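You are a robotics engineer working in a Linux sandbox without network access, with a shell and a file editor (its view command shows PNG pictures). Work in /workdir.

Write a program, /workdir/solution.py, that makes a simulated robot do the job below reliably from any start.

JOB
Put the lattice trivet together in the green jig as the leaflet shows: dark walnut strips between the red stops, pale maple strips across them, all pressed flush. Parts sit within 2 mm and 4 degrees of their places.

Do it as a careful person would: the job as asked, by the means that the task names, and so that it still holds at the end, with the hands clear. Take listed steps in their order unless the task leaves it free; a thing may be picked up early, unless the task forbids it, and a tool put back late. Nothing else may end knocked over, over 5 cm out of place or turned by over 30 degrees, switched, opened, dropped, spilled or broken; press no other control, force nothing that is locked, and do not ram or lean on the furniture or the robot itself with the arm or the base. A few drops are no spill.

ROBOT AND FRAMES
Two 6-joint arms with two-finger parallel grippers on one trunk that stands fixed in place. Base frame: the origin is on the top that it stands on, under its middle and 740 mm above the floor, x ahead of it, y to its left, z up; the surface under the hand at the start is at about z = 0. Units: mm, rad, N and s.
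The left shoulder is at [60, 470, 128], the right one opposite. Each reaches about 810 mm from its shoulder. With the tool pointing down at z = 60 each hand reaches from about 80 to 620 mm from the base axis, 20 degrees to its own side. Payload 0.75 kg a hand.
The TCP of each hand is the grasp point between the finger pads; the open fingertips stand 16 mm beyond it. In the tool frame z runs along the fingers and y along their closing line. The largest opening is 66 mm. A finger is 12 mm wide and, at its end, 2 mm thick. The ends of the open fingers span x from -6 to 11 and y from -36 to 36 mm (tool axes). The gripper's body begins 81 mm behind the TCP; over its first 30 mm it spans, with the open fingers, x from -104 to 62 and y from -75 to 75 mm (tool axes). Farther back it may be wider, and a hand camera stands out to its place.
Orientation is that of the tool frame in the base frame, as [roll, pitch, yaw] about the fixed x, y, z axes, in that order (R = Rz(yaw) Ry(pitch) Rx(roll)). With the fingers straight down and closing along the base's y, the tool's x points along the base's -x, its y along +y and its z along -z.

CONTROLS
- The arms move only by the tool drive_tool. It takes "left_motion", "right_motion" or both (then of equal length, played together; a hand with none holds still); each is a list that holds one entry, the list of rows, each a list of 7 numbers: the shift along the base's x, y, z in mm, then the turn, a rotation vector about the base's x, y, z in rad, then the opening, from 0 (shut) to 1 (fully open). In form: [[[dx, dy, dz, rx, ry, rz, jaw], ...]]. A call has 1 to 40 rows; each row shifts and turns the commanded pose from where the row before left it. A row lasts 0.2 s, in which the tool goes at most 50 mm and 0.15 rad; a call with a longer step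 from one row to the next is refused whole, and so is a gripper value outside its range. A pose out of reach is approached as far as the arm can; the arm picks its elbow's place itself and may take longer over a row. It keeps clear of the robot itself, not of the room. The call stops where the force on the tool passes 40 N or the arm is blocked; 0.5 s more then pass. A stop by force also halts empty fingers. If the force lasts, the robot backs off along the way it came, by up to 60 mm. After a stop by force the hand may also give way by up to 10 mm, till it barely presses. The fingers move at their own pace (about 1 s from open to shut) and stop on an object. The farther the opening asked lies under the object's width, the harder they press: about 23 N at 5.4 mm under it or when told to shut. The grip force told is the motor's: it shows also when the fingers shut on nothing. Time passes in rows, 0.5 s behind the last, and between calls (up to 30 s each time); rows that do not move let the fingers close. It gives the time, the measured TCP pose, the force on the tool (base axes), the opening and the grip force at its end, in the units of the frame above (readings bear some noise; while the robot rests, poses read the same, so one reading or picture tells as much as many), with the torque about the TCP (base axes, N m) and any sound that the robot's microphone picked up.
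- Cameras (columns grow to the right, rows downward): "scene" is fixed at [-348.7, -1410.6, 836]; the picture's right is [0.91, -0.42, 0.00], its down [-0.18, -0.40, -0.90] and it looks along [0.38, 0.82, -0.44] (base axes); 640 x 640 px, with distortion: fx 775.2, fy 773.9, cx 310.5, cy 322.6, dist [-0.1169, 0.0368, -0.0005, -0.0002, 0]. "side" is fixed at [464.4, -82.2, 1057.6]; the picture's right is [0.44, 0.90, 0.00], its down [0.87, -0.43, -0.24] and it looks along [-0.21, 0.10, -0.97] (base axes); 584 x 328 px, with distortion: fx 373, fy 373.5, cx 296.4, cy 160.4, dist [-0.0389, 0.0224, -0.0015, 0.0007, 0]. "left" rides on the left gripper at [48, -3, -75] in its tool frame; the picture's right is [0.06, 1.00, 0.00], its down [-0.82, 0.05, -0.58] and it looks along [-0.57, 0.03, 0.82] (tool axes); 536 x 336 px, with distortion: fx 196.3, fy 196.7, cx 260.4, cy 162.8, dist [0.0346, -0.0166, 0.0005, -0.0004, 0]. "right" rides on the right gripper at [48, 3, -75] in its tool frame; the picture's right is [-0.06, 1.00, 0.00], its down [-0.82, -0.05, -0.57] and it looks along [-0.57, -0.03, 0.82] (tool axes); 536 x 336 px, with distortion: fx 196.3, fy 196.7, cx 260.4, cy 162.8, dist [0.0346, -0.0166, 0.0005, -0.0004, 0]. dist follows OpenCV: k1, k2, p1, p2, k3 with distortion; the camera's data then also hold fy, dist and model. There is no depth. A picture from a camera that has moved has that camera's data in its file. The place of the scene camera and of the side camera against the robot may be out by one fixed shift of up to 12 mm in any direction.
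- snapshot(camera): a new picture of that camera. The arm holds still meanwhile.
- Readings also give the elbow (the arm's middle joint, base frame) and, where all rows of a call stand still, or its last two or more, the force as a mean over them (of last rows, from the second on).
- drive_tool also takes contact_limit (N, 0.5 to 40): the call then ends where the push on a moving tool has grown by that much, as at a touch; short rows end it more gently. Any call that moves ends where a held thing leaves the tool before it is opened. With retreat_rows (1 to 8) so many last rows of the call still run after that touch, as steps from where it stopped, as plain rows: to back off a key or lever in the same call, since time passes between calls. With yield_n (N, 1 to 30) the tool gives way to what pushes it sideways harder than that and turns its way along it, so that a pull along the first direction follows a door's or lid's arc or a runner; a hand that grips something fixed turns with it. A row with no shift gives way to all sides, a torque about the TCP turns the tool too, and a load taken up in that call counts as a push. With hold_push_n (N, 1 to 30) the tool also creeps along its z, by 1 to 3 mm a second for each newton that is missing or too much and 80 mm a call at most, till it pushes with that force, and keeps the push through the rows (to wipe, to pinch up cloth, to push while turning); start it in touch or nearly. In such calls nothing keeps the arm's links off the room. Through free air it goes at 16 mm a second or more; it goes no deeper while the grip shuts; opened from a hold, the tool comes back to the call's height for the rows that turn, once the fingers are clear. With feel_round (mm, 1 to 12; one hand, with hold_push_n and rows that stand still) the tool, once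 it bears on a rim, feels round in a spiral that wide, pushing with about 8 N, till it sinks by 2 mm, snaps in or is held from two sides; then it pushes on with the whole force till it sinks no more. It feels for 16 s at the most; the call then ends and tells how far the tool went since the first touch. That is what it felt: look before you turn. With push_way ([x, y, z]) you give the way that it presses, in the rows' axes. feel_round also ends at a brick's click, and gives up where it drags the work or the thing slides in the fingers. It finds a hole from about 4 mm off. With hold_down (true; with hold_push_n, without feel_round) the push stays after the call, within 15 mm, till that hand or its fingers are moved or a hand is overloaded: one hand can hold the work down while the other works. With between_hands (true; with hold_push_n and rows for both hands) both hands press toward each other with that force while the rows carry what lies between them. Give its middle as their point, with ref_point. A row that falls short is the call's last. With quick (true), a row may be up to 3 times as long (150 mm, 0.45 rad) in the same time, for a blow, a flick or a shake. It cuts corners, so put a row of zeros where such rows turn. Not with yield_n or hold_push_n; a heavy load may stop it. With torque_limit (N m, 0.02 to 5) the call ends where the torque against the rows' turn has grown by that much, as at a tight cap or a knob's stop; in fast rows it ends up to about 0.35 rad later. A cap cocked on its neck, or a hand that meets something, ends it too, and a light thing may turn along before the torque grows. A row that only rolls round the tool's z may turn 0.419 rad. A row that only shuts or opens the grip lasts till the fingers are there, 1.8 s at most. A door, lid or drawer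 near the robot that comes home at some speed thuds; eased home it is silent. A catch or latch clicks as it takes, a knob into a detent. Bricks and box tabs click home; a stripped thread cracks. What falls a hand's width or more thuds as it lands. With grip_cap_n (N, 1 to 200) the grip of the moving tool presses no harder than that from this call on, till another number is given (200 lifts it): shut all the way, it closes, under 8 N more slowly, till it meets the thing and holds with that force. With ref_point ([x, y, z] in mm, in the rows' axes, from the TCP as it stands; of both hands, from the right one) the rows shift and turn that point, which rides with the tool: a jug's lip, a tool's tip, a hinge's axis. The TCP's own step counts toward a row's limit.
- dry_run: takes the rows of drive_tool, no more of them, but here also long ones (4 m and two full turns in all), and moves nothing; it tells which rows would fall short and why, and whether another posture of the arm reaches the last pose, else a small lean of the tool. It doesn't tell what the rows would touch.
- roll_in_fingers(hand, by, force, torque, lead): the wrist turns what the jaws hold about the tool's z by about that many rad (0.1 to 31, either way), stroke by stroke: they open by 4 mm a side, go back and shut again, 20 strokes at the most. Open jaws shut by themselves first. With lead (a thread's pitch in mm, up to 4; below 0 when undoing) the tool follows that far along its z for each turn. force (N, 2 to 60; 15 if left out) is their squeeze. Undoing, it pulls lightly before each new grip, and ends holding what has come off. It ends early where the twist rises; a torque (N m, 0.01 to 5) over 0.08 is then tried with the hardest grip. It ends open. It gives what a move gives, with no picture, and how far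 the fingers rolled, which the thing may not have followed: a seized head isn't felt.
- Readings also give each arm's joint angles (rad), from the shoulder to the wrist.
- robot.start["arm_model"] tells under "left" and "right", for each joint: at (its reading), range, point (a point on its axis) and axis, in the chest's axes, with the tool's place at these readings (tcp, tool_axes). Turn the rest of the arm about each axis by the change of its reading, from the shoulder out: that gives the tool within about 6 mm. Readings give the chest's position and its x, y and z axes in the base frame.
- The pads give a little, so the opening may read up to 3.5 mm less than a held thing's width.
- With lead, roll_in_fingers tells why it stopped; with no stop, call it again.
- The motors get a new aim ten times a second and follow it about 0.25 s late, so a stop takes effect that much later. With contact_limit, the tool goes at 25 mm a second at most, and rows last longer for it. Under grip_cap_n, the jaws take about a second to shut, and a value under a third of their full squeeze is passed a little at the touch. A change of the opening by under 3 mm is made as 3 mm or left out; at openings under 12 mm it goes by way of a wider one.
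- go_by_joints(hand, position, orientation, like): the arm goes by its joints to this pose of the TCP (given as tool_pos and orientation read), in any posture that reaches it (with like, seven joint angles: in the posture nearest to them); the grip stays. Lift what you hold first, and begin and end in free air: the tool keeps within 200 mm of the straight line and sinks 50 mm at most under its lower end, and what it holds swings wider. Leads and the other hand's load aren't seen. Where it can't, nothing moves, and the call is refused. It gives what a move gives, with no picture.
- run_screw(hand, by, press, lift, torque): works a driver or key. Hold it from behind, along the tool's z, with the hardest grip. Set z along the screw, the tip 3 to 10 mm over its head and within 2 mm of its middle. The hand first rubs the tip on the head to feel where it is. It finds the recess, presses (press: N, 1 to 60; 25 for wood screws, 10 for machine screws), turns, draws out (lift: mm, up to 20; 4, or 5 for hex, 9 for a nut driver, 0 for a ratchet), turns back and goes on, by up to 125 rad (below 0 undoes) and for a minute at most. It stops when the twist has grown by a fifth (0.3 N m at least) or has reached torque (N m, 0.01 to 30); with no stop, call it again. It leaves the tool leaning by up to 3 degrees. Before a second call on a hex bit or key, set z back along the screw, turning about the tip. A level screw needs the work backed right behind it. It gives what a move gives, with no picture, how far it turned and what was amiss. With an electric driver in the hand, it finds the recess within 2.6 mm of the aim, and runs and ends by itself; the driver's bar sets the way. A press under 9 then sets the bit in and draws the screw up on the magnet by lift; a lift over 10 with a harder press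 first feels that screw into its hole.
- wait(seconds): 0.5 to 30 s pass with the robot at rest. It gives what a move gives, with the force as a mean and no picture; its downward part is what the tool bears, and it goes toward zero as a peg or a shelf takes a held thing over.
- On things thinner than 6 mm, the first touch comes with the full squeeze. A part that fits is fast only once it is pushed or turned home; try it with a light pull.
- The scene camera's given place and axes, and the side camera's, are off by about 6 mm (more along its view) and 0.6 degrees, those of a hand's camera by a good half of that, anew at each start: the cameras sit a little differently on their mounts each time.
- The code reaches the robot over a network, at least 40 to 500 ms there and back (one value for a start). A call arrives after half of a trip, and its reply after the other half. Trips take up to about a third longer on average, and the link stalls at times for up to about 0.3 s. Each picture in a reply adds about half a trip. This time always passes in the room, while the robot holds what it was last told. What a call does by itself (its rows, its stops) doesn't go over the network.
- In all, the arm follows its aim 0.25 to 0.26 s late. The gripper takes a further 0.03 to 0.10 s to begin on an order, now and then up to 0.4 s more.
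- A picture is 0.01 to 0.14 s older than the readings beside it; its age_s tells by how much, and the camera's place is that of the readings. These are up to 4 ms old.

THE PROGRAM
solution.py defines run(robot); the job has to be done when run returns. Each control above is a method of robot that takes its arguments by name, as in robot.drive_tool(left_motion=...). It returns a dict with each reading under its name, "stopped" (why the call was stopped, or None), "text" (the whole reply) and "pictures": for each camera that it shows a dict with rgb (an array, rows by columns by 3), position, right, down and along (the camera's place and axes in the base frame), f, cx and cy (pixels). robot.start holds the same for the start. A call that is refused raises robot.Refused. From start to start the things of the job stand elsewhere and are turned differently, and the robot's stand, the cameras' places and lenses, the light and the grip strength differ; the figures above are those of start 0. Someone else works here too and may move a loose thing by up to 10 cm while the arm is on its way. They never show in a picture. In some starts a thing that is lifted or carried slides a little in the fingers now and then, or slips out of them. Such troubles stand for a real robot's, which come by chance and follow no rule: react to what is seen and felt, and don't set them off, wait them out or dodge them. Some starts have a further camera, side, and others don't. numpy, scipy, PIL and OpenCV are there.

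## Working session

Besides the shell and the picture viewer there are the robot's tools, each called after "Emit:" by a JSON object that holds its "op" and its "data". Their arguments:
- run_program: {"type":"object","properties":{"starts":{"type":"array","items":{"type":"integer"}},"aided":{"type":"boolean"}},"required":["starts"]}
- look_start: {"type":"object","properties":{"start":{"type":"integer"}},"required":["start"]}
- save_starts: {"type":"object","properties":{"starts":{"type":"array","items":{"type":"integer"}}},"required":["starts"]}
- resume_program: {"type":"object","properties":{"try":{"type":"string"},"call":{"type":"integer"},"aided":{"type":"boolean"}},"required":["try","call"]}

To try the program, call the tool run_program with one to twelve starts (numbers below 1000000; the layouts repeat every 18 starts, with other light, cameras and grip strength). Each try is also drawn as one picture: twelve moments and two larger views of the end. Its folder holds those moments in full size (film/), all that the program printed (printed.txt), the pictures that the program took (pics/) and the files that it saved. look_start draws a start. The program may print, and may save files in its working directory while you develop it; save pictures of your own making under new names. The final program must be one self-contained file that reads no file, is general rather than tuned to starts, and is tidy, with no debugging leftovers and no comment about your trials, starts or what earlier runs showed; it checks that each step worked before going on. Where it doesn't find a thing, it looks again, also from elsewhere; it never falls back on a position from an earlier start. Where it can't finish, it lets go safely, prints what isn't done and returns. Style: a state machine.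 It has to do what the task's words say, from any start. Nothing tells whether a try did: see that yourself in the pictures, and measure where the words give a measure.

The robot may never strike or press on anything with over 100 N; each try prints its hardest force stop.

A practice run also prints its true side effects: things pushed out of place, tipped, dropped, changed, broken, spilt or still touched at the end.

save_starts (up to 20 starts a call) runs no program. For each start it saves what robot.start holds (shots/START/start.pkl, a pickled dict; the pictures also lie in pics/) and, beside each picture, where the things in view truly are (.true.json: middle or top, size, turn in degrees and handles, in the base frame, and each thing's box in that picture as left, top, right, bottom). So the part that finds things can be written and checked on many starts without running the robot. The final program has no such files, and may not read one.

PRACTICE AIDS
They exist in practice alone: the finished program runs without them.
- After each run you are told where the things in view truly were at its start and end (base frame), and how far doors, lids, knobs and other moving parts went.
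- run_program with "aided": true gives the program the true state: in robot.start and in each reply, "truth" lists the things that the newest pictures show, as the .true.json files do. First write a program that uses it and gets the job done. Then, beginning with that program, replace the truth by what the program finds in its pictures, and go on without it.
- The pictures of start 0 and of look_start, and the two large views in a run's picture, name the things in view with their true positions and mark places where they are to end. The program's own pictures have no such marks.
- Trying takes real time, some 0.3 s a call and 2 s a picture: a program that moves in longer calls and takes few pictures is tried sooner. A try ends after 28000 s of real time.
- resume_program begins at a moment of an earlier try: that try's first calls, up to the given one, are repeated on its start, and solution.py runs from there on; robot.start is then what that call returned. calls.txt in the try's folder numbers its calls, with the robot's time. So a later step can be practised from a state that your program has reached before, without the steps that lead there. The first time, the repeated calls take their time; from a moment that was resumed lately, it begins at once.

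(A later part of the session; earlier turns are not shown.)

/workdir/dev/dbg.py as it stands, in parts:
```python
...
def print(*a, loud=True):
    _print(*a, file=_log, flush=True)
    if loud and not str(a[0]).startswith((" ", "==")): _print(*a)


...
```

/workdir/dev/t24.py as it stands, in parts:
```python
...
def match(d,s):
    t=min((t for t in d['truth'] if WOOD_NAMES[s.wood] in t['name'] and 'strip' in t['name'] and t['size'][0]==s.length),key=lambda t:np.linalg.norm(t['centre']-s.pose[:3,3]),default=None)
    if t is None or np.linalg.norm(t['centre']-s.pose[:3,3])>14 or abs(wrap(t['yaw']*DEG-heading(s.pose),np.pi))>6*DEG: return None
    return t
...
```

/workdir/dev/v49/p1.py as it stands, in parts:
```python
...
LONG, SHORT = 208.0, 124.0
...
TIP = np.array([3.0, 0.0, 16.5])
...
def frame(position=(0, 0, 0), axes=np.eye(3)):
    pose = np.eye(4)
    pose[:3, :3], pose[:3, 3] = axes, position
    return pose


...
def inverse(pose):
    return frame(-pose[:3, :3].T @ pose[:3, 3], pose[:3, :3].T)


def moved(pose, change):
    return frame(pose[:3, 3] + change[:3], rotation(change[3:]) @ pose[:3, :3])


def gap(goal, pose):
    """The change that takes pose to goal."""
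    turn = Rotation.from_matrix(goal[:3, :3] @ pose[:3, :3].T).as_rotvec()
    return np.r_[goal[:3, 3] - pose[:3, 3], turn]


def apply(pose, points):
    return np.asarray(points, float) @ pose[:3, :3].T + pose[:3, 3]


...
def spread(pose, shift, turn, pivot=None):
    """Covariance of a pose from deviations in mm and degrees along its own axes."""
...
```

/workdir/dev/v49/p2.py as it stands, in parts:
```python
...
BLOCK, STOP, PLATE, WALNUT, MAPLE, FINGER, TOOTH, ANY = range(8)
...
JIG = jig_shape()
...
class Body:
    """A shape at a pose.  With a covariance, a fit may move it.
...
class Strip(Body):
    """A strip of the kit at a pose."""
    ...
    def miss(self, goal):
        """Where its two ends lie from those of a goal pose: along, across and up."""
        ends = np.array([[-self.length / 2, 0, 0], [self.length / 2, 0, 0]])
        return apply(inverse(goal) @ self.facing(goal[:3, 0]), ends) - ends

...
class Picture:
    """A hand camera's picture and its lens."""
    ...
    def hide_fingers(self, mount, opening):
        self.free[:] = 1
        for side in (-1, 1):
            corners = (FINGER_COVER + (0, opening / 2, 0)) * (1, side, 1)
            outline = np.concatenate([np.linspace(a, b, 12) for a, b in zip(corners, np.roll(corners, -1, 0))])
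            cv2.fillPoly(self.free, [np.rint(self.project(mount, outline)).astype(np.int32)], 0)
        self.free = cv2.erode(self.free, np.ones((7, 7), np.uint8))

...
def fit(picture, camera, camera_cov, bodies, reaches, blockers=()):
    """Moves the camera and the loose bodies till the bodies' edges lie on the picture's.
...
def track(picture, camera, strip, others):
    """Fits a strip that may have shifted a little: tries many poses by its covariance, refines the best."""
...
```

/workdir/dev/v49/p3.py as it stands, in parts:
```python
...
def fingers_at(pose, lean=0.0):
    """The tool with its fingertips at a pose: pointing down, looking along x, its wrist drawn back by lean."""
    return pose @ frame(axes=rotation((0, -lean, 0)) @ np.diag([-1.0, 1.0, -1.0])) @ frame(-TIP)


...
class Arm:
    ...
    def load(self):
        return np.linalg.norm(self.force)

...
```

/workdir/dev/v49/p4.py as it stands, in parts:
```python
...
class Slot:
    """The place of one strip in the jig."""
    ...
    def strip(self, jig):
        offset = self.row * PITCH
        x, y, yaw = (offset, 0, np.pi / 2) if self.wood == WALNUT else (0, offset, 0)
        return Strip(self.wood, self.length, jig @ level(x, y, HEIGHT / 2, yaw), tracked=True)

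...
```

```bash
cd /workdir; cp dev/v49/solution.py solution.py; grep -v "^      " runs/050_start500/log.txt | cut -c1-200 | grep -B6 -A14 "fell short"; echo ----; grep -v "^      " runs/050_start506/log.txt | cut -c1-170 | grep -E "down 4|down 3|inhand|move |shifted|slid|== SURVEY" | head -70
```

```text
   check short maple strip in row -2 [ 0.  -0.2 -0.1  0.  -0.3 -0.5]
== PLAN t=560.5 pic=80
   move right 9.1 short maple strip in row +2 [ 218.2 -519.8    8. ] -103.8 [317.5   9.2  21. ] -1.0 [-23.8   0.   13.5] roll 0 way [[-90.0, -447.0], [0.0, -198.0], [0.0, 84.0]]
== GRIP t=560.5 pic=80
   grip [ 212.9 -521.     9. ] [-42.4 -58.4 -67.7   0.1   0.6  -0.5]
   grip [ 211.9 -521.5    7.8] [ -3.8  -8.2 -28.1  -0.4   1.1  -0. ]
GRIP: the arm fell short of its aim
== RECOVER t=571.1 pic=82
   RECOVER right 28.0 [ 217.4 -496.7   26.5] [0.6 1.1 3.2]
== PLAN t=573.5 pic=82
== CHECK t=573.5 pic=82
   check long maple strip in row -1 [-0.1 -0.   0.3 -0.1 -0.2 -0.9]
   check long maple strip in row +0 None
   check long maple strip in row +1 None
   check short maple strip in row -2 [-0.2 -0.5  0.  -0.2 -0.5 -0.9]
== PLAN t=578.1 pic=83
== CHECK t=578.1 pic=83
   check long maple strip in row +0 [-0.  -0.2  0.4 -0.  -0.2 -0.6]
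   check long maple strip in row +1 None
== PLAN t=580.0 pic=84
== CHECK t=580.0 pic=84
----
== SURVEY t=40.0 pic=8
   move left 1.3 long walnut strip in row +0 [273.9 238.    8.1] -4.3 [271.4 -23.1  21. ] -89.2 [-60.    0.   13.5] roll 0 way [[6.0, 261.0], [0.0, 240.0], [0.0, 0.0]]
   inhand [ 0.6 -0.   2.3  0.2  0.5 -0. ]
   inhand [-0.8  0.   0.9 -0.3 -0.2  0. ]
   inhand [0.2 0.  0.1 0.  0.  0. ]
   down 3 [-0.6 -0.3 -0.8 -0.6  0.   0.5] F [ 1.5 -2.4  6.5]
   move left 1.7 long walnut strip in row -1 [224.  279.1   7. ] 0.0 [229.4 -23.7  21. ] -89.2 [-60.    0.   13.5] roll 0 way [[-43.0, 303.0], [-42.0, 240.0], [-42.0, 0.0
   inhand [-1.7 -0.5 -0.7 -0.1  0.1  0.5]
   inhand [ 0.   0.   0.2 -0.2  0.1 -0.1]
   inhand [ 0.1 -0.1 -0.1  0.  -0.3  0. ]
   down 3 [-0.4 -0.2 -1.1 -0.4 -0.3  1.4] F [ 0.6 -2.3  5.3]
   move left 2.2 long walnut strip in row +1 [186.7 133.3   6.1] 11.1 [313.4 -22.5  21. ] -89.2 [-60.    0.   13.5] roll 0 way [[-83.0, 157.0], [-83.0, 240.0], [12.0, 240
   inhand [ 0.9 -0.2  0.3  0.3  0.6  0.2]
   inhand [ 0.1  0.   0.1 -0.5  0.   0. ]
   inhand [ 0.   0.   0.1 -0.   0.  -0. ]
   down 3 [-0.1 -0.5 -0.7 -0.1 -0.4 -0.9] F [ 4.8 -5.6  6. ]
   move left 1.2 short walnut strip in row -2 [210.9 195.1   7.9] 1.9 [187.4 -24.2  21. ] -89.2 [-18.    0.   13.5] roll 0 way [[-58.0, 219.0], [-84.0, 198.0], [-84.0, -0
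   inhand [-1.7  0.  -0.4  0.5  0.   0.1]
   inhand [ 0.   0.  -0.   0.   0.2 -0.1]
   inhand [ 0.1 -0.1  0.2 -0.   0.4  0. ]
   down 3 [-0.3 -1.  -0.5 -0.3 -1.6 -0.8] F [-2.   3.2  9.5]
   slid 5 [ 9.3  0.2 -2. ] F [-4.3  7.5  1.4]
   move left 4.4 short walnut strip in row +2 [300.8 320.7   7. ] 11.9 [355.4 -22.   21. ] -89.2 [-23.8   0.   13.5] roll 0 way [[34.0, 343.0], [54.0, 198.0], [84.0, 198.
   inhand [ 2.4 -0.1 -0.4  0.2  0.4  0.3]
   inhand [ 0.1  0.   0.1  0.1  0.1 -0.1]
   inhand [ 0.1 -0.   0.1 -0.   0.1 -0.1]
   down 3 [-0.3 -0.6 -0.6 -0.3 -0.9  0. ] F [ 4.1 -7.6  5.2]
   slid 5 [-5.5  3.2 -3.1] F [ 8.1 -7.2  0.3]
   slid 9 [-7.7  3.7 -2.7] F [10.7 -9.3 -1.6]
   move right 1.1 long maple strip in row -1 [ 271.  -281.9    7.8] 0.6 [272.  -65.1  21. ] 0.8 [-60.    0.   13.5] roll 0 way [[-4.0, -259.0], [0.0, -136.0], [0.0, -42.0
   inhand [ 0.8 -0.1 -0.1 -0.4 -0.3  0. ]
   inhand [ 0.   0.2  0.  -0.8 -0.  -0. ]
   inhand [ 0.  -0.1 -1.4 -0.  -1.2  0. ]
   down 4 [ 1.6 -0.4  9.1  1.6  0.3 13.7] F [-0.8  0.8  1.9]
   inhand [ 0.   0.   0.  -0.4 -0.  -0. ]
   inhand [ 0.  -0.1 -0.7 -0.  -0.6  0.1]
   down 4 [-2.6 -0.  -1.6 -2.6  0.2  0. ] F [-1.4 -4.6 17.4]
   move right 1.5 long maple strip in row +0 [ 146.7 -187.1    6.4] -8.9 [271.4 -23.1  21. ] 0.8 [-60.    0.   13.5] roll 0 way [[-127.0, -162.0], [0.0, -136.0], [0.0, 0.
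   inhand [ 0.4  0.1 -0.8 -0.6 -0.4 -0.2]
   inhand [ 0.1  0.1 -0.4 -0.5  0.2  0. ]
   inhand [-0.  -0.1 -0.5 -0.  -0.5  0. ]
   down 4 [ 0.1 -0.3 -0.9  0.1 -1.  -1.1] F [-2.  -4.7 18. ]
   move right 5.7 long maple strip in row +1 [ 213.7 -343.2    6.6] -178.9 [270.9  18.9  21. ] 0.8 [-60.    0.   13.5] roll 0 way [[-62.0, -319.0], [-0.0, -240.0], [-0.0,
   inhand [-4.6 -0.2  2.6 -0.3 -0.3  0.1]
   inhand [-6.   0.1  1.4 -0.8  0.6 -0. ]
   move right 10.0 None [281.1  15.8  49. ] 0.7 [ 273.6 -188.1    9. ] 0.8 [-70.7   0.2  16.4] roll 0 way [[10.0, 39.0], [10.0, -136.0], [0.0, -165.0]]
The strip has shifted in the fingers.
   move right 1.7 long maple strip in row +1 [ 273.6 -188.1    9. ] 0.8 [270.9  18.9  21. ] 0.8 [-60.    0.   13.5] roll 0 way [[0.0, -165.0], [-0.0, -136.0], [-0.0, 42.0
   inhand [ 0.4 -0.   0.4 -0.7 -1.4 -0.1]
   inhand [ 0.1  0.1 -0.6 -0.8  0.3  0. ]
   inhand [-0.  -0.1 -0.2 -0.  -0.1  0.1]
   down 4 [-0.  -0.3 -1.5 -0.  -0.  -0.3] F [-1.   1.  21.2]
   move right 0.9 short maple strip in row -2 [ 178.6 -240.8    7.4] -5.7 [ 272.5 -107.1   21. ] 0.8 [-18.    0.   13.5] roll 0 way [[-96.0, -216.0], [0.0, -136.0], [0.0,
   inhand [-1.7  0.1 -0.5 -0.6 -0.9 -0.4]
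   inhand [ 0.4  0.  -0.7 -0.3  0.3  0.1]
   inhand [-0.1  0.  -0.1  0.  -0.3  0.1]
   down 4 [-2.6 -0.5 -0.4 -2.6 -0.4  0.8] F [ 2.   2.7 19. ]
   move right 10.1 short maple strip in row +2 [ 345.  -471.8    7.6] 60.9 [270.3  60.9  21. ] 0.8 [-23.8   0.   13.5] roll 0 way [[68.0, -450.0], [54.0, -450.0], [0.0, -
   inhand [ 1.7 -0.3 -0.6 -0.1  0.2  0.5]
   inhand [ 0.   0.3 -1.9 -0.2 -0.2 -0.1]
   move right 12.3 None [276.5  60.2  50.8] 1.2 [111.4 -25.2   9. ] 90.8 [-21.3  -0.   10.4] roll 0 way [[6.0, 83.0], [6.0, -198.0], [-160.0, -198.0], [-160.0, -0.0]]
The strip has shifted in the fingers.
   move left 2.4 short maple strip in row +2 [111.4 -25.2   9. ] -89.2 [270.3  60.9  21. ] 0.8 [-18.    0.   13.5] roll 0 way [[-160.0, -0.0], [-160.0, 198.0], [0.0, 198.
   inhand [-0.5  0.1  1.1  0.4 -0.8 -0.7]
   inhand [ 0.2  0.  -0.7  0.3  0.4  0. ]
   inhand [-0.1 -0.  -0.1  0.  -0.   0.1]
   down 4 [ 0.   0.3 -0.4  0.   0.2 -0.2] F [ 0.8 -2.  17.3]
```

```bash
cd /workdir; awk '/snapshot/{n++; printf "%d:%s@%d ", n, $1, $2}' runs/049_start506/calls.txt | fold -w 200; echo; ls runs/049_start506/pics/*.png | sed 's/.*\///; s/.png//' | awk -F_ '{printf "%d%s ", $1, substr($2,1,1)}' | fold -w 200
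```

```text
1:5@9 2:8@12 3:11@17 4:14@20 5:19@28 6:22@31 7:25@36 8:28@39 9:31@43 10:36@50 11:39@57 12:42@64 13:47@73 14:50@80 15:53@85 16:56@89 17:59@93 18:62@98 19:65@102 20:68@106 21:71@111 22:74@116 23:79@123 
24:82@127 25:85@133 26:88@138 27:91@141 28:94@144 29:97@147 30:100@150 31:105@160 32:108@162 33:114@170 34:116@172 35:121@182 36:124@187 37:133@202 38:139@208 39:143@214 40:145@216 41:150@226 42:153@2
31 43:159@240 44:165@246 45:169@252 46:171@254 47:176@266 48:179@272 49:187@285 50:193@291 51:202@301 52:206@307 53:208@309 54:213@320 55:216@325 56:222@334 57:231@344 58:240@355 59:243@358 60:246@373
 61:251@388 62:254@399 63:257@410 64:262@418 65:265@424 66:268@427 67:271@436 68:274@443 69:277@449 70:280@459 71:283@469 72:286@477 73:291@493 74:294@498 75:300@509 76:302@511 77:307@522 78:310@527 7
9:315@534 80:324@544 81:327@546 82:333@554 83:335@556 84:340@564 85:343@567 86:355@586 87:358@589 88:364@597 89:367@599 90:374@609 91:377@612 92:382@618 93:396@643 94:399@649 95:402@650 96:405@655 97:
408@660 98:413@674 99:417@675 100:419@678 101:421@680 102:429@690 103:434@706 104:437@708 105:446@719 106:455@730 107:458@731 108:461@733 109:464@738 110:467@743 111:473@757 112:479@767 113:481@769 11
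4:485@774 115:488@777 116:492@782 117:501@792 118:504@798 119:507@799 120:510@804 121:514@810 122:516@812 123:521@820 124:524@823 125:531@832 126:534@835 127:542@845 128:545@848 129:557@867 130:560@87
0 131:567@878 132:581@896 133:584@901 134:587@906 135:592@917 136:594@919 137:599@925 138:602@929 139:612@943 140:615@946 141:625@961 142:631@967 143:640@978 144:644@983 145:646@985 146:651@998 147:65
4@1003 148:663@1016 149:669@1022 150:678@1033 151:682@1042 152:684@1044 153:686@1045 154:692@1061 155:695@1066 156:706@1083 157:712@1090 158:721@1100 159:725@1104 160:727@1106 161:732@1114 162:735@111
7 163:745@1132 164:751@1137 165:760@1148 166:764@1153 167:766@1155 168:771@1164 169:774@1170 170:782@1181 171:785@1184 172:792@1192 173:798@1201 174:808@1214 175:811@1216 
0l 0r 0s 0s 6l 9l 13l 16l 22r 26r 30r 33r 37r 43l 47l 51l 57r 61r 65r 68r 72r 76r 79r 83r 87r 90r 96l 100l 104l 107l 111l 114l 117l 121l 127r 130r 137l 139l 145l 148l 158l 165l 169l 172l 177l 181l 187
l 194l 198l 200l 206l 210l 219l 225l 235l 239l 241l 247l 250l 256l 266l 275l 279l 282l 288r 291r 295r 300l 303l 307l 310l 313l 316l 320l 323l 326l 332r 335r 341l 344l 349l 352l 357l 367l 370l 376r 378
r 383r 386r 399r 402r 408r 412r 419r 422r 427r 442r 445r 448r 451r 454r 460l 464l 466l 468l 476l 482r 485r 494r 503r 506r 509r 512r 515r 522l 528r 530r 534r 537r 542r 551r 554r 557r 560r 564r 566r 571
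r 575r 582r 585r 593r 596r 609r 612r 619r 633r 636r 639r 645r 647r 652r 655r 665r 668r 678r 685r 694r 698r 700r 705r 708r 718r 724r 733r 737r 739r 741r 747r 750r 762r 768r 777r 781r 783r 788r 791r 802
r 808r 817r 821r 823r 828r 831r 839r 842r 850r 856r 866r 869r 
```

```bash
cd /workdir; cat > dev/mos2.py <<'E'
# mosaic by snapshot number (1-based), optional crop zoom
import cv2,numpy as np,glob,sys
d=sys.argv[1]; ns=[int(x) for x in sys.argv[2].split(',')]; per=int(sys.argv[3]); zoom=len(sys.argv)>4
fs=sorted(f for f in glob.glob(f'/workdir/runs/{d}/pics/*.png') if not f.split('/')[-1].startswith('000'))
fs.sort(key=lambda f:int(f.split('/')[-1].split('_')[0]))
ims=[]
for n in ns:
    im=np.ascontiguousarray(cv2.imread(fs[n-1])[::-1,::-1])
    if zoom: im=cv2.resize(im[60:300,150:400],None,fx=1.6,fy=1.6,interpolation=cv2.INTER_CUBIC)
    cv2.putText(im,str(n),(5,25),0,0.8,(0,255,255),2); ims.append(im)
ims+=[ims[0]*0]*(-len(ims)%per)
cv2.imwrite('/workdir/tmp/a.png',np.vstack([np.hstack(ims[i:i+per]) for i in range(0,len(ims),per)]))
E
python dev/mos2.py 049_start506 79,81,84,85,86,87,88,89,90,91,92,93 3
```

```text
(no output)
```

View /workdir/tmp/a.png

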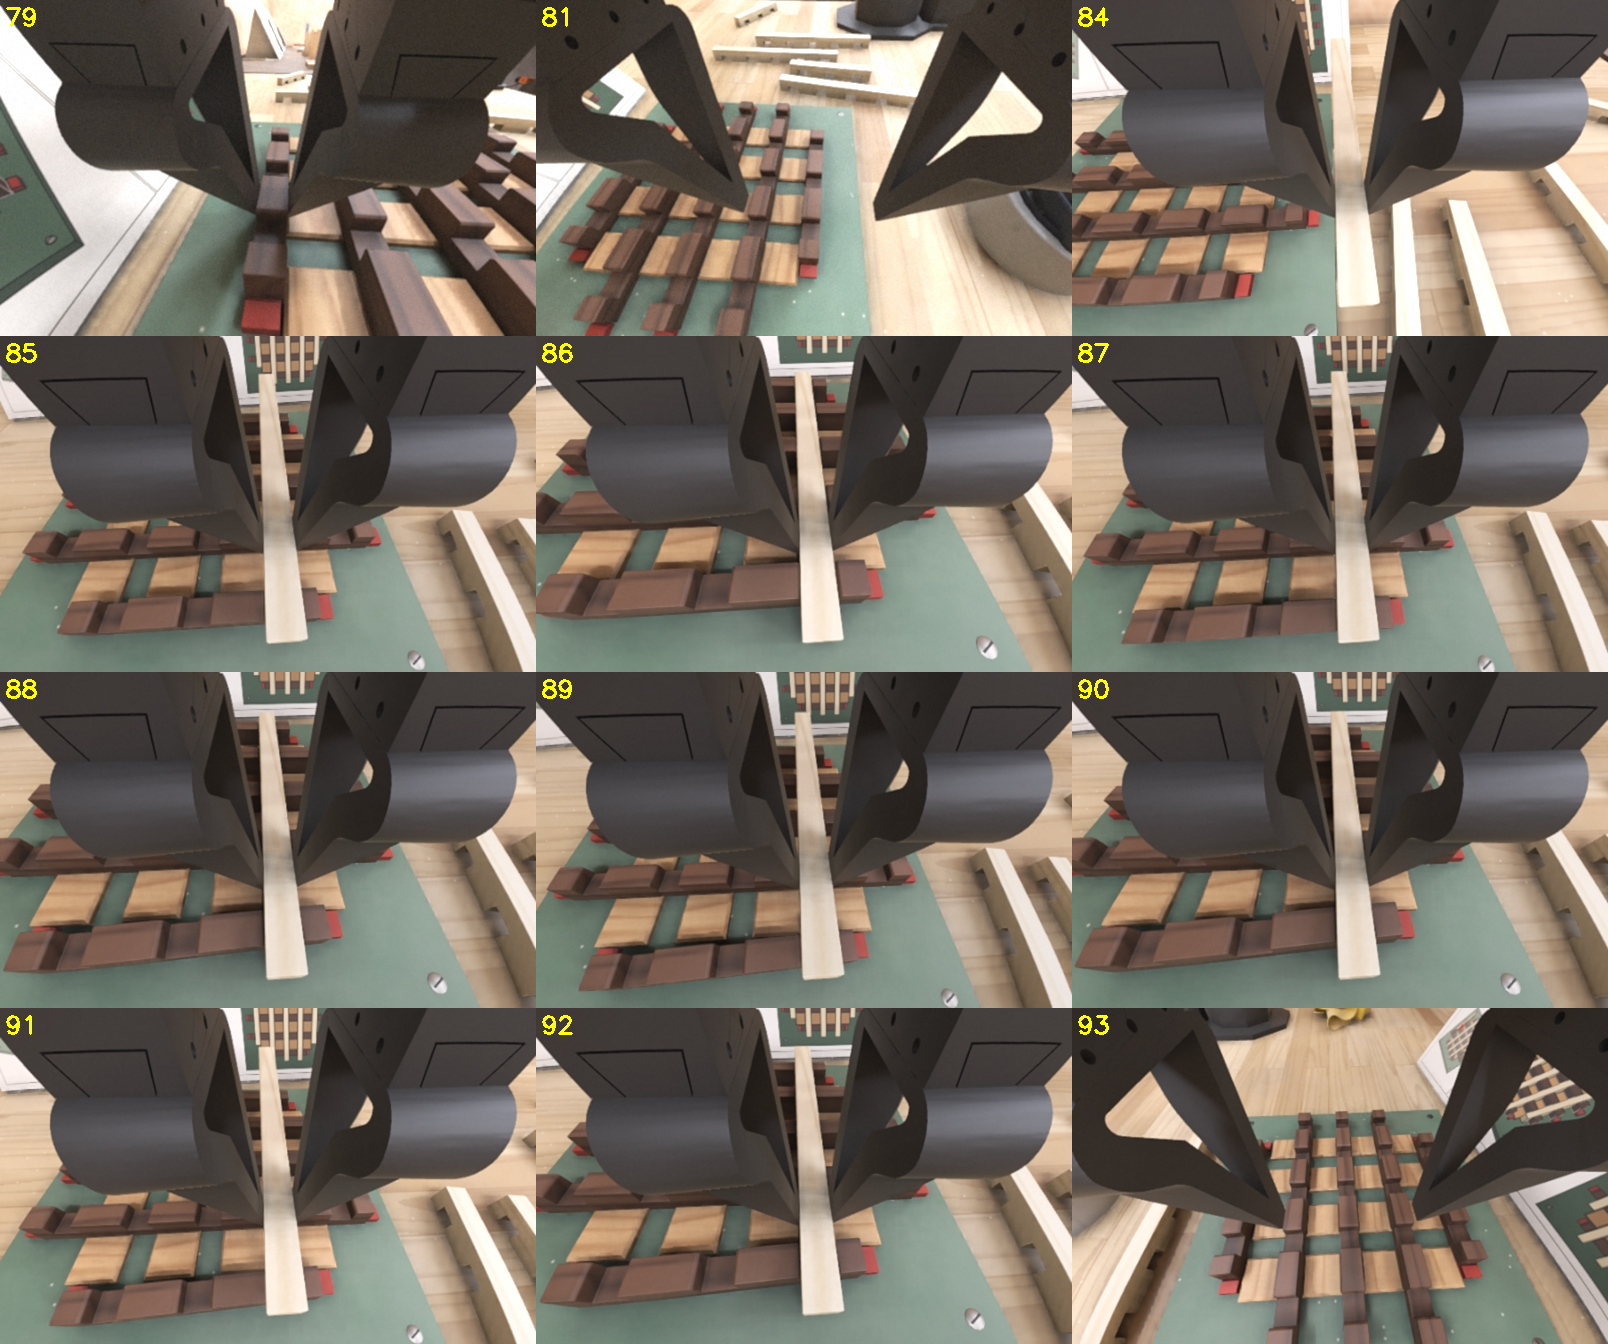

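```bash
cd /workdir; cat runs/049_start506/pics/$(ls runs/049_start506/pics | grep -E '^386_.*json'); cat > dev/t63.py <<'E'
import sys,glob,json,numpy as np,cv2
src=''.join(l for i in range(1,6) for l in open(f'/workdir/dev/p{i}.py') if '#DBG' not in l); exec(src)
np.set_printoptions(precision=1,suppress=True,linewidth=200)
def files(d):
    fs=[f for f in glob.glob(f'/workdir/runs/{d}/pics/*.png') if not f.split('/')[-1].startswith('000')]
    return sorted(fs,key=lambda f:int(f.split('/')[-1].split('_')[0]))
def pic(f):
    j=json.load(open(f[:-4]+'.json')); j['rgb']=cv2.imread(f)[:,:,::-1]; return Picture(j)
E
python - <<'E'
exec(open('/workdir/dev/t63.py').read())
import pickle
fs=files('049_start506')
# mount from the logged run of the same start
d=[pickle.load(open(f,'rb')) for f in sorted(glob.glob('/workdir/runs/050_start506/d*held.pkl'))]
d=[x for x in d if 'right' in x['data']][0]; mount=inverse(d['tool'])@d['camera']
p0=Picture(d['data']['right']); err=gap(d['camera'],p0.read_pose); jig=d['bodies'][0][2]
print(err)
for n in (84,85,86,87,88):
    p=pic(fs[n-1]); p.hide_fingers(mount,13.2)
    cam=moved(p.read_pose,err)
    bodies=[Body(JIG,jig)]+[Slot(WALNUT,r).strip(jig) for r in (0,1,-1,2,-2)]
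    held=inverse(fingers_at(frame((-63,0,-3))))
    s=Strip(MAPLE,LONG,cam@inverse(mount)@held)
    cam=fit(p,cam,spread(cam,4,1),bodies,(9,7,5,3,2.5),[s]); tool=cam@inverse(mount)
    if n==84: H=held
    pose=tool@H
    t=track(p,cam,Strip(MAPLE,LONG,pose,spread(pose,(3,.6,1.5),(.7,2.5,.6),apply(tool,TIP)) if n not in(86,88) else spread(pose,(.2,.1,.3),(.1,1.5,.1),apply(tool,TIP))),bodies)
    H=inverse(tool)@t.pose
    print(n,'jig',round(bodies[0].support,2),bodies[0].shown,'strip',round(t.support,2),t.miss(Slot(MAPLE,-1).strip(jig).pose).ravel(),'inhand',gap(H,held)*[1,1,1,57,57,57])
E
```

```text
{"position": [171.3, -63.0, 144.5], "right": [0.0761, 0.997, 0.0189], "down": [0.8518, -0.075, 0.5184], "along": [0.5183, -0.0233, -0.8549], "f": 196.3, "cx": 260.4, "cy": 162.8, "fy": 196.7, "dist": [0.0346, -0.0166, 0.0005, -0.0004, 0], "model": "radial", "age_s": 0.042}[ 1.7  0.1 -5.3 -0.  -0.1  0. ]
84 jig 0.98 169 strip 0.9 [  3.4 -93.3  49.1   3.4 -93.7  49.4] inhand [-0.1 -0.1  0.4 -0.2 -0.   0. ]
85 jig 0.96 131 strip 0.98 [ 4.2 -0.7 27.9  4.2  0.3 27. ] inhand [ 0.  -0.   0.2 -1.  -0.1  0.1]
86 jig 0.98 95 strip 0.95 [-0.  -0.1 -2.5 -0.2  0.5  6.1] inhand [ 0.  -0.1 -3.4 -1.  -3.   0.1]
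87 jig 0.95 132 strip 1.0 [ 9.1 -1.1 27.8  8.9 -0.4 19. ] inhand [ 0.1 -0.2 -0.8 -1.5 -0.9  0.2]
88 jig 0.93 105 strip 0.96 [ 2.7  0.7  6.8  2.6 -1.9  5.6] inhand [ 0.3  0.  -2.  -1.5 -1.5  0.1]
```

```bash
cd /workdir; python - <<'E'
import re,glob,numpy as np
rows=[]
for f in sorted(glob.glob('/workdir/runs/0[2-5]*/log.txt')):
    if int(f.split('/')[-2][:3])<24: continue
    L=[l for l in open(f) if not l.startswith('      ')]
    for i,l in enumerate(L):
        m=re.match(r'\s+down 4 \[([^\]]*)\]',l)
        if m:
            v=[float(x) for x in m.group(1).split()]
            nxt=L[i+1].split()[:2]
            prev=[x for x in L[max(0,i-6):i] if 'pushed' in x]
            felt=[float(x) for x in re.search(r'\[([^\]]*)\]',prev[-1]).group(1).split()] if prev else None
            rows.append((f.split('/')[-2],v,nxt==['==','PRESS'],felt))
print(len(rows),'accepted',sum(r[2] for r in rows))
print('rejected with near end down:')
for r in rows:
    if not r[2] and r[1][2]<5: print(r[0],r[1],'felt',r[3])
print('accepted, far>3:')
for r in rows:
    if r[2] and r[1][5]>3: print(r[0],r[1],'felt',r[3])
rej=np.array([r[1] for r in rows if not r[2] and r[1][2]>=5]); print(len(rej)); print(np.sort(rej[:,2]).round())
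E
```

```text
568 accepted 412
rejected with near end down:
024_start28 [-2.1, -0.3, -1.1, -2.1, 0.3, -0.1] felt [-0.4, -0.0, -1.5, -0.4, 0.7, -2.2]
024_start28 [-1.9, -0.2, 0.0, -1.9, 0.4, -0.1] felt [-0.9, -0.1, -0.7, -0.9, 1.0, 0.7]
024_start28 [-2.1, -0.4, -0.9, -2.1, 0.7, -0.3] felt [-0.8, -0.2, -1.6, -0.8, 0.5, -2.1]
024_start28 [-2.3, -0.3, -0.9, -2.3, 0.6, 0.1] felt [-0.9, 0.2, -1.4, -0.9, 0.7, -1.8]
024_start28 [-2.4, -0.3, -0.8, -2.4, 0.5, -0.0] felt [-1.2, 0.0, -1.1, -1.2, 0.6, -1.8]
024_start28 [-2.5, -0.4, -1.2, -2.5, 0.7, 0.1] felt [-1.0, -0.1, -1.9, -1.0, 1.0, -2.1]
024_start28 [-2.6, -0.3, -0.4, -2.6, 0.8, 0.6] felt [-0.5, 0.3, 0.1, -0.5, 0.9, -0.5]
024_start28 [-2.5, -0.2, -1.1, -2.5, 0.7, 0.6] felt [-0.8, 0.1, -0.6, -0.8, 0.5, -0.5]
024_start28 [-2.6, -0.1, -1.3, -2.6, 0.5, 0.7] felt [-0.2, 0.1, -0.7, -0.2, 0.4, -0.9]
024_start28 [-2.2, -0.3, -0.3, -2.2, -0.6, 0.4] felt [-0.8, -0.1, -0.3, -0.8, -0.2, -1.1]
024_start28 [-2.2, -0.3, -0.6, -2.2, -0.2, 0.4] felt [-0.8, 0.0, -0.8, -0.8, 0.4, -0.7]
024_start28 [-2.5, -0.5, -0.8, -2.5, -0.5, 0.5] felt [-0.4, -0.5, -1.0, -0.4, -0.2, -1.6]
024_start28 [0.3, -0.2, 4.3, 0.2, -0.1, 0.3] felt [-1.0, -0.1, 3.3, -1.0, 0.2, 3.9]
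025_start35 [-0.3, 0.1, -1.3, -0.4, -0.8, 7.4] felt [-0.6, 0.5, 0.2, -0.6, 0.7, 0.1]
025_start35 [-2.8, -0.2, -0.2, -2.8, -0.5, 0.7] felt [-0.1, 0.0, -0.4, -0.1, 0.1, -0.7]
025_start38 [0.3, -0.2, -2.6, 0.1, 0.2, 5.2] felt [-0.4, -0.3, -1.8, -0.4, -0.1, -2.5]
025_start38 [0.4, 0.2, -2.0, 0.3, 0.8, 5.1] felt [-0.2, -0.2, -0.5, -0.2, -0.1, -1.3]
026_start43 [0.4, -0.1, -1.4, 0.2, -0.4, 7.8] felt [0.2, -0.1, -0.1, 0.2, 0.2, 0.2]
026_start43 [0.2, 0.1, -1.2, -0.0, -0.8, 7.5] felt [0.2, -0.0, 0.2, 0.2, -0.0, -0.4]
026_start43 [0.1, 0.2, -1.8, -0.1, -0.5, 7.6] felt [0.1, -0.2, -0.6, 0.1, 0.1, -0.6]
026_start43 [-2.0, 0.1, -1.3, -2.2, 0.3, 8.2] felt [0.0, 0.1, -0.2, 0.0, 0.5, 0.3]
026_start43 [-0.1, -0.2, -0.5, -0.6, 1.0, 13.8] felt [0.4, -0.1, 2.0, 0.4, 0.7, 2.0]
026_start45 [0.8, -0.8, 2.8, 0.8, -0.5, 3.6] felt [0.7, -1.2, 3.1, 0.7, -0.7, 3.1]
026_start45 [0.7, -0.8, 3.0, 0.7, -0.6, 3.7] felt [0.6, -1.3, 3.4, 0.6, -1.0, 4.0]
026_start45 [0.7, -0.8, 3.1, 0.7, -0.7, 4.4] felt [0.8, -1.2, 3.4, 0.7, -1.1, 4.2]
026_start45 [0.7, -0.9, 3.0, 0.7, -0.6, 4.4] felt [0.6, -1.1, 3.6, 0.6, -0.9, 4.0]
026_start45 [0.5, -0.8, 2.9, 0.5, -0.8, 4.2] felt [0.5, -1.3, 3.4, 0.5, -1.5, 3.3]
026_start45 [0.6, -0.8, 2.8, 0.6, -0.7, 4.2] felt [0.7, -1.6, 3.5, 0.7, -1.6, 3.9]
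026_start46 [-2.2, -1.0, -1.5, -2.5, 0.9, 8.6] felt [-1.3, -0.9, 0.5, -1.3, 1.3, -0.7]
026_start46 [-3.1, -1.5, -1.7, -4.2, 1.9, 19.4] felt [-0.8, -1.1, 2.4, -0.8, 1.8, 1.0]
026_start46 [-1.9, -0.8, -2.1, -2.4, 0.2, 12.4] felt [-1.1, -0.9, 0.4, -1.1, -0.4, -1.5]
026_start46 [-3.0, -0.9, -1.6, -3.2, 0.2, 8.0] felt [-0.7, -0.8, 0.3, -0.7, 0.1, 0.0]
026_start49 [-0.2, 0.3, 3.6, -0.2, 0.1, -0.5] felt [0.7, 0.3, 1.7, 0.7, 0.6, 3.3]
026_start51 [0.6, 0.5, -1.6, 0.4, -1.6, 7.3] felt [0.6, 0.3, 0.3, 0.5, 0.3, -0.4]
026_start51 [0.2, 0.3, -1.7, -0.0, -0.4, 8.8] felt [0.2, 0.2, 0.7, 0.2, -0.3, 0.6]
026_start51 [0.3, 0.3, -1.1, 0.0, -0.4, 8.8] felt [0.7, 0.4, 1.2, 0.7, -0.1, 2.4]
026_start51 [0.2, 0.6, -1.4, -0.1, -0.1, 10.1] felt [0.6, 0.6, 0.7, 0.6, -0.1, 0.9]
027_start101 [-0.7, -0.5, -1.3, -0.8, 2.8, 0.2] felt [-0.6, 0.1, -1.0, -0.6, 1.8, -1.0]
027_start107 [0.0, -0.6, -0.4, -0.3, -0.6, 8.2] felt [0.3, -0.4, 1.9, 0.3, 0.2, 1.6]
027_start108 [-2.4, -0.2, -1.5, -2.7, -0.3, 9.6] felt [-0.5, 0.2, 0.8, -0.5, -0.2, -1.4]
027_start108 [-0.3, -0.4, -2.4, -0.6, -0.0, 8.6] felt [-1.0, -0.2, -0.6, -1.0, 0.1, -0.9]
027_start108 [-0.1, -0.2, -2.0, -0.2, -0.4, 6.1] felt [-0.2, -0.0, -0.9, -0.2, -0.3, -0.1]
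027_start108 [-0.0, -0.1, -1.4, -0.2, 0.1, 7.8] felt [0.0, -0.1, 0.1, 0.0, 0.0, 0.6]
027_start108 [-2.6, -0.3, -1.8, -3.0, 0.1, 9.5] felt [-0.6, -0.1, 0.2, -0.6, -0.2, 0.1]
027_start108 [-0.1, -0.0, -1.4, -0.2, 0.0, 5.3] felt [-0.3, -0.1, -0.5, -0.3, -0.3, -0.6]
027_start108 [0.2, -0.6, -2.0, -0.8, -0.1, 17.5] felt [-0.4, -0.5, 1.0, -0.4, 1.7, 2.2]
027_start108 [-0.2, -0.1, -1.5, -0.3, 0.4, 5.7] felt [-0.0, 0.2, -0.5, -0.0, 1.0, -1.6]
027_start108 [-0.1, -0.4, -1.0, -0.2, 0.0, 5.4] felt [-0.2, 0.2, -0.2, -0.2, 0.8, -1.0]
033_start308 [0.2, -0.3, -3.3, -0.0, 0.4, 5.4] felt [-0.2, -0.6, -2.5, -0.2, -0.1, -2.5]
033_start308 [0.1, -0.2, -2.9, -0.0, 0.2, 5.5] felt [-0.4, -0.0, -1.4, -0.4, -0.1, -0.9]
033_start308 [0.2, -0.2, -2.6, 0.0, 0.6, 5.5] felt [-0.0, -0.6, -1.4, -0.0, 0.2, -1.6]
033_start308 [-0.2, -0.3, -2.9, -0.4, 0.5, 5.4] felt [-0.8, -0.5, -2.0, -0.8, 0.8, -1.2]
033_start308 [-0.2, -0.0, -2.5, -0.3, 0.1, 5.4] felt [-0.4, -0.4, -1.6, -0.4, -0.0, -1.4]
033_start308 [-0.1, -0.1, -2.7, -0.3, 0.4, 5.7] felt [0.1, -0.3, -1.9, 0.1, 0.3, -1.7]
033_start308 [-1.9, -0.4, -3.4, -2.1, 0.9, 6.1] felt [-0.5, -0.2, -2.3, -0.5, 0.3, -2.3]
033_start308 [-0.1, -0.2, -2.7, -0.2, 0.0, 5.2] felt [-0.2, -0.3, -1.8, -0.2, -0.5, -2.6]
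033_start308 [-0.0, -0.1, -2.9, -0.2, -0.0, 5.2] felt [-0.3, -0.4, -2.3, -0.3, -0.1, -1.8]
033_start308 [-0.2, -0.1, -2.8, -0.4, 0.3, 5.6] felt [-0.2, -0.4, -1.9, -0.2, -0.4, -1.9]
033_start308 [0.1, -0.5, -3.3, -0.1, 0.8, 6.0] felt [-0.7, -0.5, -2.3, -0.7, -0.1, -2.5]
033_start308 [-0.0, -0.5, -3.4, -0.3, 0.8, 6.3] felt [-0.2, -0.2, -2.2, -0.2, 0.4, -1.6]
034_start304 [-0.7, -0.4, -2.1, -1.0, 1.6, 8.9] felt [0.4, 0.0, -0.3, 0.4, -0.2, -1.3]
034_start304 [0.1, -0.1, -1.9, -0.1, -0.2, 8.5] felt [-0.1, -0.4, -0.7, -0.1, -0.5, 1.4]
034_start304 [-0.0, -0.0, -1.9, -0.3, -0.1, 8.6] felt [-0.2, 0.2, -0.2, -0.2, 0.2, 0.6]
034_start304 [-0.2, -0.2, -1.6, -0.5, 0.2, 8.4] felt [-0.6, -0.2, 0.7, -0.6, -0.0, -0.2]
034_start304 [0.1, 0.1, -1.6, -0.1, -0.5, 8.8] felt [-0.4, 0.1, -0.0, -0.4, 0.3, 2.1]
034_start304 [-0.1, -0.1, -0.8, -0.3, -0.2, 7.2] felt [0.1, -0.1, 0.5, 0.0, 0.5, 1.2]
034_start304 [0.3, -0.1, -1.5, 0.1, -0.2, 8.0] felt [0.5, -0.1, -0.3, 0.5, -1.0, 1.3]
034_start306 [-0.2, 0.2, -1.7, -0.4, -0.1, 7.8] felt [-0.2, -0.2, -0.3, -0.2, -0.2, -0.1]
034_start306 [-0.2, 0.2, -1.4, -0.4, -0.3, 7.4] felt [-0.6, 0.0, -0.1, -0.6, -0.0, 1.2]
034_start306 [0.2, 0.2, -1.9, -0.0, -0.6, 7.8] felt [-0.0, -0.1, -0.4, -0.0, 0.6, -0.9]
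034_start306 [0.2, 0.4, -1.8, -0.0, -0.0, 7.8] felt [-0.3, 0.5, -0.3, -0.3, 0.4, -0.5]
034_start306 [0.0, 0.5, -1.3, -0.2, -0.2, 7.3] felt [-0.2, 0.4, 0.2, -0.2, 0.5, 1.3]
034_start307 [0.0, -0.2, -1.8, -0.3, -0.0, 9.7] felt [-0.3, -0.0, -0.5, -0.3, 1.2, 0.7]
035_start51 [-0.2, 0.1, -1.6, -0.4, -0.2, 7.8] felt [-0.3, 0.2, 0.8, -0.3, -0.1, 0.3]
035_start51 [0.2, 0.3, -1.5, -0.0, -0.3, 8.0] felt [-0.6, 0.1, 0.5, -0.6, -0.5, 1.1]
035_start51 [0.1, 0.3, -1.7, -0.1, -0.3, 7.2] felt [0.5, 0.3, 0.4, 0.5, 0.3, 0.1]
035_start51 [0.1, 0.3, -1.5, -0.1, 0.1, 8.5] felt [-0.1, 0.3, 0.9, -0.1, 0.1, 1.9]
035_start51 [-0.0, 0.2, -1.2, -0.2, -0.5, 7.2] felt [-0.4, -0.0, 0.3, -0.4, -0.1, 1.1]
035_start51 [0.1, 0.5, -1.4, -0.1, -0.4, 6.8] felt [0.4, 0.7, 0.3, 0.4, 0.8, 1.3]
035_start51 [0.0, 0.3, -1.5, -0.2, 0.0, 7.8] felt [0.3, 0.2, 0.4, 0.3, 0.6, 1.4]
035_start51 [0.2, 0.2, -1.3, -0.0, 0.2, 8.3] felt [0.7, 0.3, 0.6, 0.7, 0.0, 2.1]
036_start108 [-1.2, -1.3, -2.2, -1.3, 3.2, 0.8] felt [-0.6, -0.1, -1.8, -0.6, 0.0, -1.5]
036_start108 [-1.2, -1.4, -1.8, -1.3, 3.6, 0.6] felt [-0.2, -0.0, -1.2, -0.2, 0.4, -1.2]
036_start108 [-1.1, -1.4, -2.5, -1.2, 3.7, 0.6] felt [-0.1, 0.2, -2.3, -0.1, 0.2, -1.6]
036_start306 [-0.3, 0.2, -1.8, -0.5, -0.0, 8.0] felt [-0.9, 0.1, 0.0, -0.9, -0.1, -0.4]
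036_start306 [-0.2, 0.4, -1.6, -0.4, -0.3, 7.6] felt [-0.4, 0.3, -0.1, -0.4, 0.1, -0.3]
036_start306 [-0.2, 0.6, -1.3, -0.3, 0.2, 5.9] felt [-0.3, 0.3, 0.1, -0.3, 0.0, 0.2]
036_start306 [-0.1, 0.6, -2.1, -0.3, 0.6, 7.3] felt [-0.3, 0.1, -0.4, -0.3, 0.3, -0.2]
037_start43 [0.1, 0.1, -0.3, 0.0, -0.2, 6.6] felt [0.1, -0.2, 0.9, 0.1, 0.1, -0.3]
037_start43 [0.4, -0.2, -0.2, 0.3, -0.7, 7.2] felt [0.7, -0.3, 0.5, 0.7, 1.3, 0.5]
037_start43 [0.4, -0.2, -1.1, 0.2, -0.9, 8.0] felt [0.5, -0.4, -0.2, 0.5, 0.6, -0.2]
accepted, far>3:
026_start52 [0.1, 0.0, -1.7, -0.0, 0.1, 4.5] felt [-0.2, 0.3, -0.9, -0.2, 0.7, -1.9]
027_start101 [-0.0, -0.7, 3.9, -0.0, -0.7, 3.8] felt [-0.1, 1.1, 8.3, -0.1, 0.9, 8.3]
027_start106 [0.3, -0.1, -2.0, 0.2, -0.1, 4.1] felt [-0.4, 0.0, -1.9, -0.4, -0.2, -1.3]
027_start110 [0.1, -0.2, -2.7, -0.0, -0.0, 4.9] felt [-0.5, -0.0, -1.5, -0.5, -0.5, -1.5]
028_start214 [-0.3, -0.1, -2.4, -0.4, -0.8, 4.3] felt [-0.8, -0.4, -1.6, -0.8, -0.4, -2.0]
031_start214 [-0.2, -0.2, -2.9, -0.3, -0.9, 4.6] felt [-0.6, -0.5, -1.7, -0.6, -0.6, -3.1]
033_start308 [0.0, -0.1, -3.1, -0.1, -0.0, 5.0] felt [-0.2, 0.2, -2.1, -0.2, 0.0, -2.3]
033_start311 [0.5, -0.6, -2.2, 0.4, -0.0, 4.5] felt [0.0, -0.5, -0.6, -0.0, 0.1, -2.6]
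034_start304 [-0.2, 0.1, -1.7, -0.3, -0.7, 6.7] felt [-0.3, 0.3, -0.6, -0.3, -0.2, 0.1]
034_start304 [-0.1, -0.2, -2.4, -0.2, -0.1, 4.0] felt [-0.3, 0.0, -1.6, -0.4, -0.7, -1.3]
034_start306 [-0.3, 0.4, -1.4, -0.4, -0.4, 6.9] felt [-0.3, 0.2, 0.1, -0.3, -0.6, 0.5]
034_start306 [-0.1, 0.6, -1.4, -0.3, -0.1, 6.6] felt [-0.2, 0.4, -0.3, -0.2, 0.4, 0.9]
034_start306 [-0.1, 0.2, -2.6, -0.3, 0.0, 5.0] felt [-0.7, -0.1, -1.4, -0.7, 0.2, -1.8]
034_start306 [0.2, -0.6, 1.2, 0.2, 1.1, 4.9] felt [-0.3, -0.7, 1.0, -0.3, 2.1, 1.6]
034_start307 [-2.4, 0.3, -1.4, -2.5, -1.0, 5.8] felt [-0.8, 0.1, -0.6, -0.8, 0.4, 0.1]
034_start307 [-1.3, 0.4, -2.3, -1.5, -1.5, 6.4] felt [-0.5, 0.0, -1.0, -0.5, 0.6, -0.9]
034_start308 [-0.4, -0.2, -3.0, -0.5, -0.1, 5.4] felt [-0.4, -0.2, -1.9, -0.4, 0.0, -2.8]
035_start304 [-0.1, -0.1, -2.3, -0.2, 0.0, 4.2] felt [-0.4, 0.2, -1.2, -0.4, -0.5, -0.7]
035_start306 [-0.1, 0.2, -2.6, -0.2, -0.1, 4.8] felt [-1.0, -0.3, -1.4, -1.0, -0.9, -3.0]
035_start306 [0.0, -0.2, -1.7, -0.0, 0.1, 4.4] felt [-0.1, -0.1, -1.1, -0.1, 0.5, -2.9]
036_start108 [-0.0, -0.2, -1.8, -0.2, 0.9, 5.0] felt [-0.9, 0.3, -1.0, -0.9, 0.5, -2.0]
036_start306 [0.1, 0.0, -2.7, -0.1, 0.2, 5.0] felt [-0.5, -0.3, -1.3, -0.5, -0.4, -3.0]
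036_start306 [-0.1, -0.4, -1.8, -0.2, 0.3, 4.7] felt [-0.2, -0.3, -1.3, -0.2, 0.8, -1.8]
036_start311 [0.4, -0.6, -1.4, 0.3, -0.4, 4.4] felt [-1.3, -0.4, -0.2, -1.3, -0.4, -1.0]
037_start304 [-0.1, -0.1, -2.3, -0.2, -0.2, 3.9] felt [-0.5, 0.2, -1.1, -0.5, -0.3, -2.2]
037_start306 [0.1, -0.3, -1.5, 0.0, 0.2, 4.4] felt [-0.1, 0.2, -1.2, -0.1, 1.1, -2.2]
037_start308 [-0.3, -0.1, -2.8, -0.5, 0.1, 5.8] felt [-0.8, -0.6, -1.6, -0.8, 0.2, -2.7]
037_start308 [-0.4, -0.4, 1.0, -0.4, 0.2, 4.4] felt [-0.3, -0.3, 1.3, -0.3, 0.6, 1.2]
048_start432 [-0.1, -0.4, -2.1, -0.2, 0.5, 4.3] felt [-0.9, 0.0, -1.8, -0.9, -0.5, -2.8]
048_start433 [0.2, 0.0, -1.3, 0.2, -0.6, 4.5] felt [-0.7, -0.3, -0.1, -0.7, 0.1, -0.0]
048_start434 [0.1, -0.1, -2.9, -0.1, 0.1, 5.6] felt [-0.7, -0.1, -1.6, -0.7, 0.0, -2.3]
050_start504 [-0.1, -0.3, -3.0, -0.3, 0.1, 5.5] felt [-0.8, 0.2, -1.9, -0.8, -0.2, -2.4]
050_start504 [0.3, -0.3, -1.9, 0.2, 0.2, 4.2] felt [0.0, 0.1, -1.5, 0.0, 0.8, -1.7]
65
[ 5.  5.  6.  6.  6.  6.  6.  6.  6.  6.  6.  6.  6.  7.  7.  7.  7.  7.
  7.  7.  7.  7.  7.  7.  7.  7.  7.  8.  8.  8.  8.  8.  8.  8.  8.  8.
  8.  8.  8.  8.  8.  9.  9.  9.  9.  9. 10. 10. 10. 10. 10. 10. 12. 13.
 13. 13. 14. 14. 14. 15. 15. 15. 15. 16. 16.]
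```

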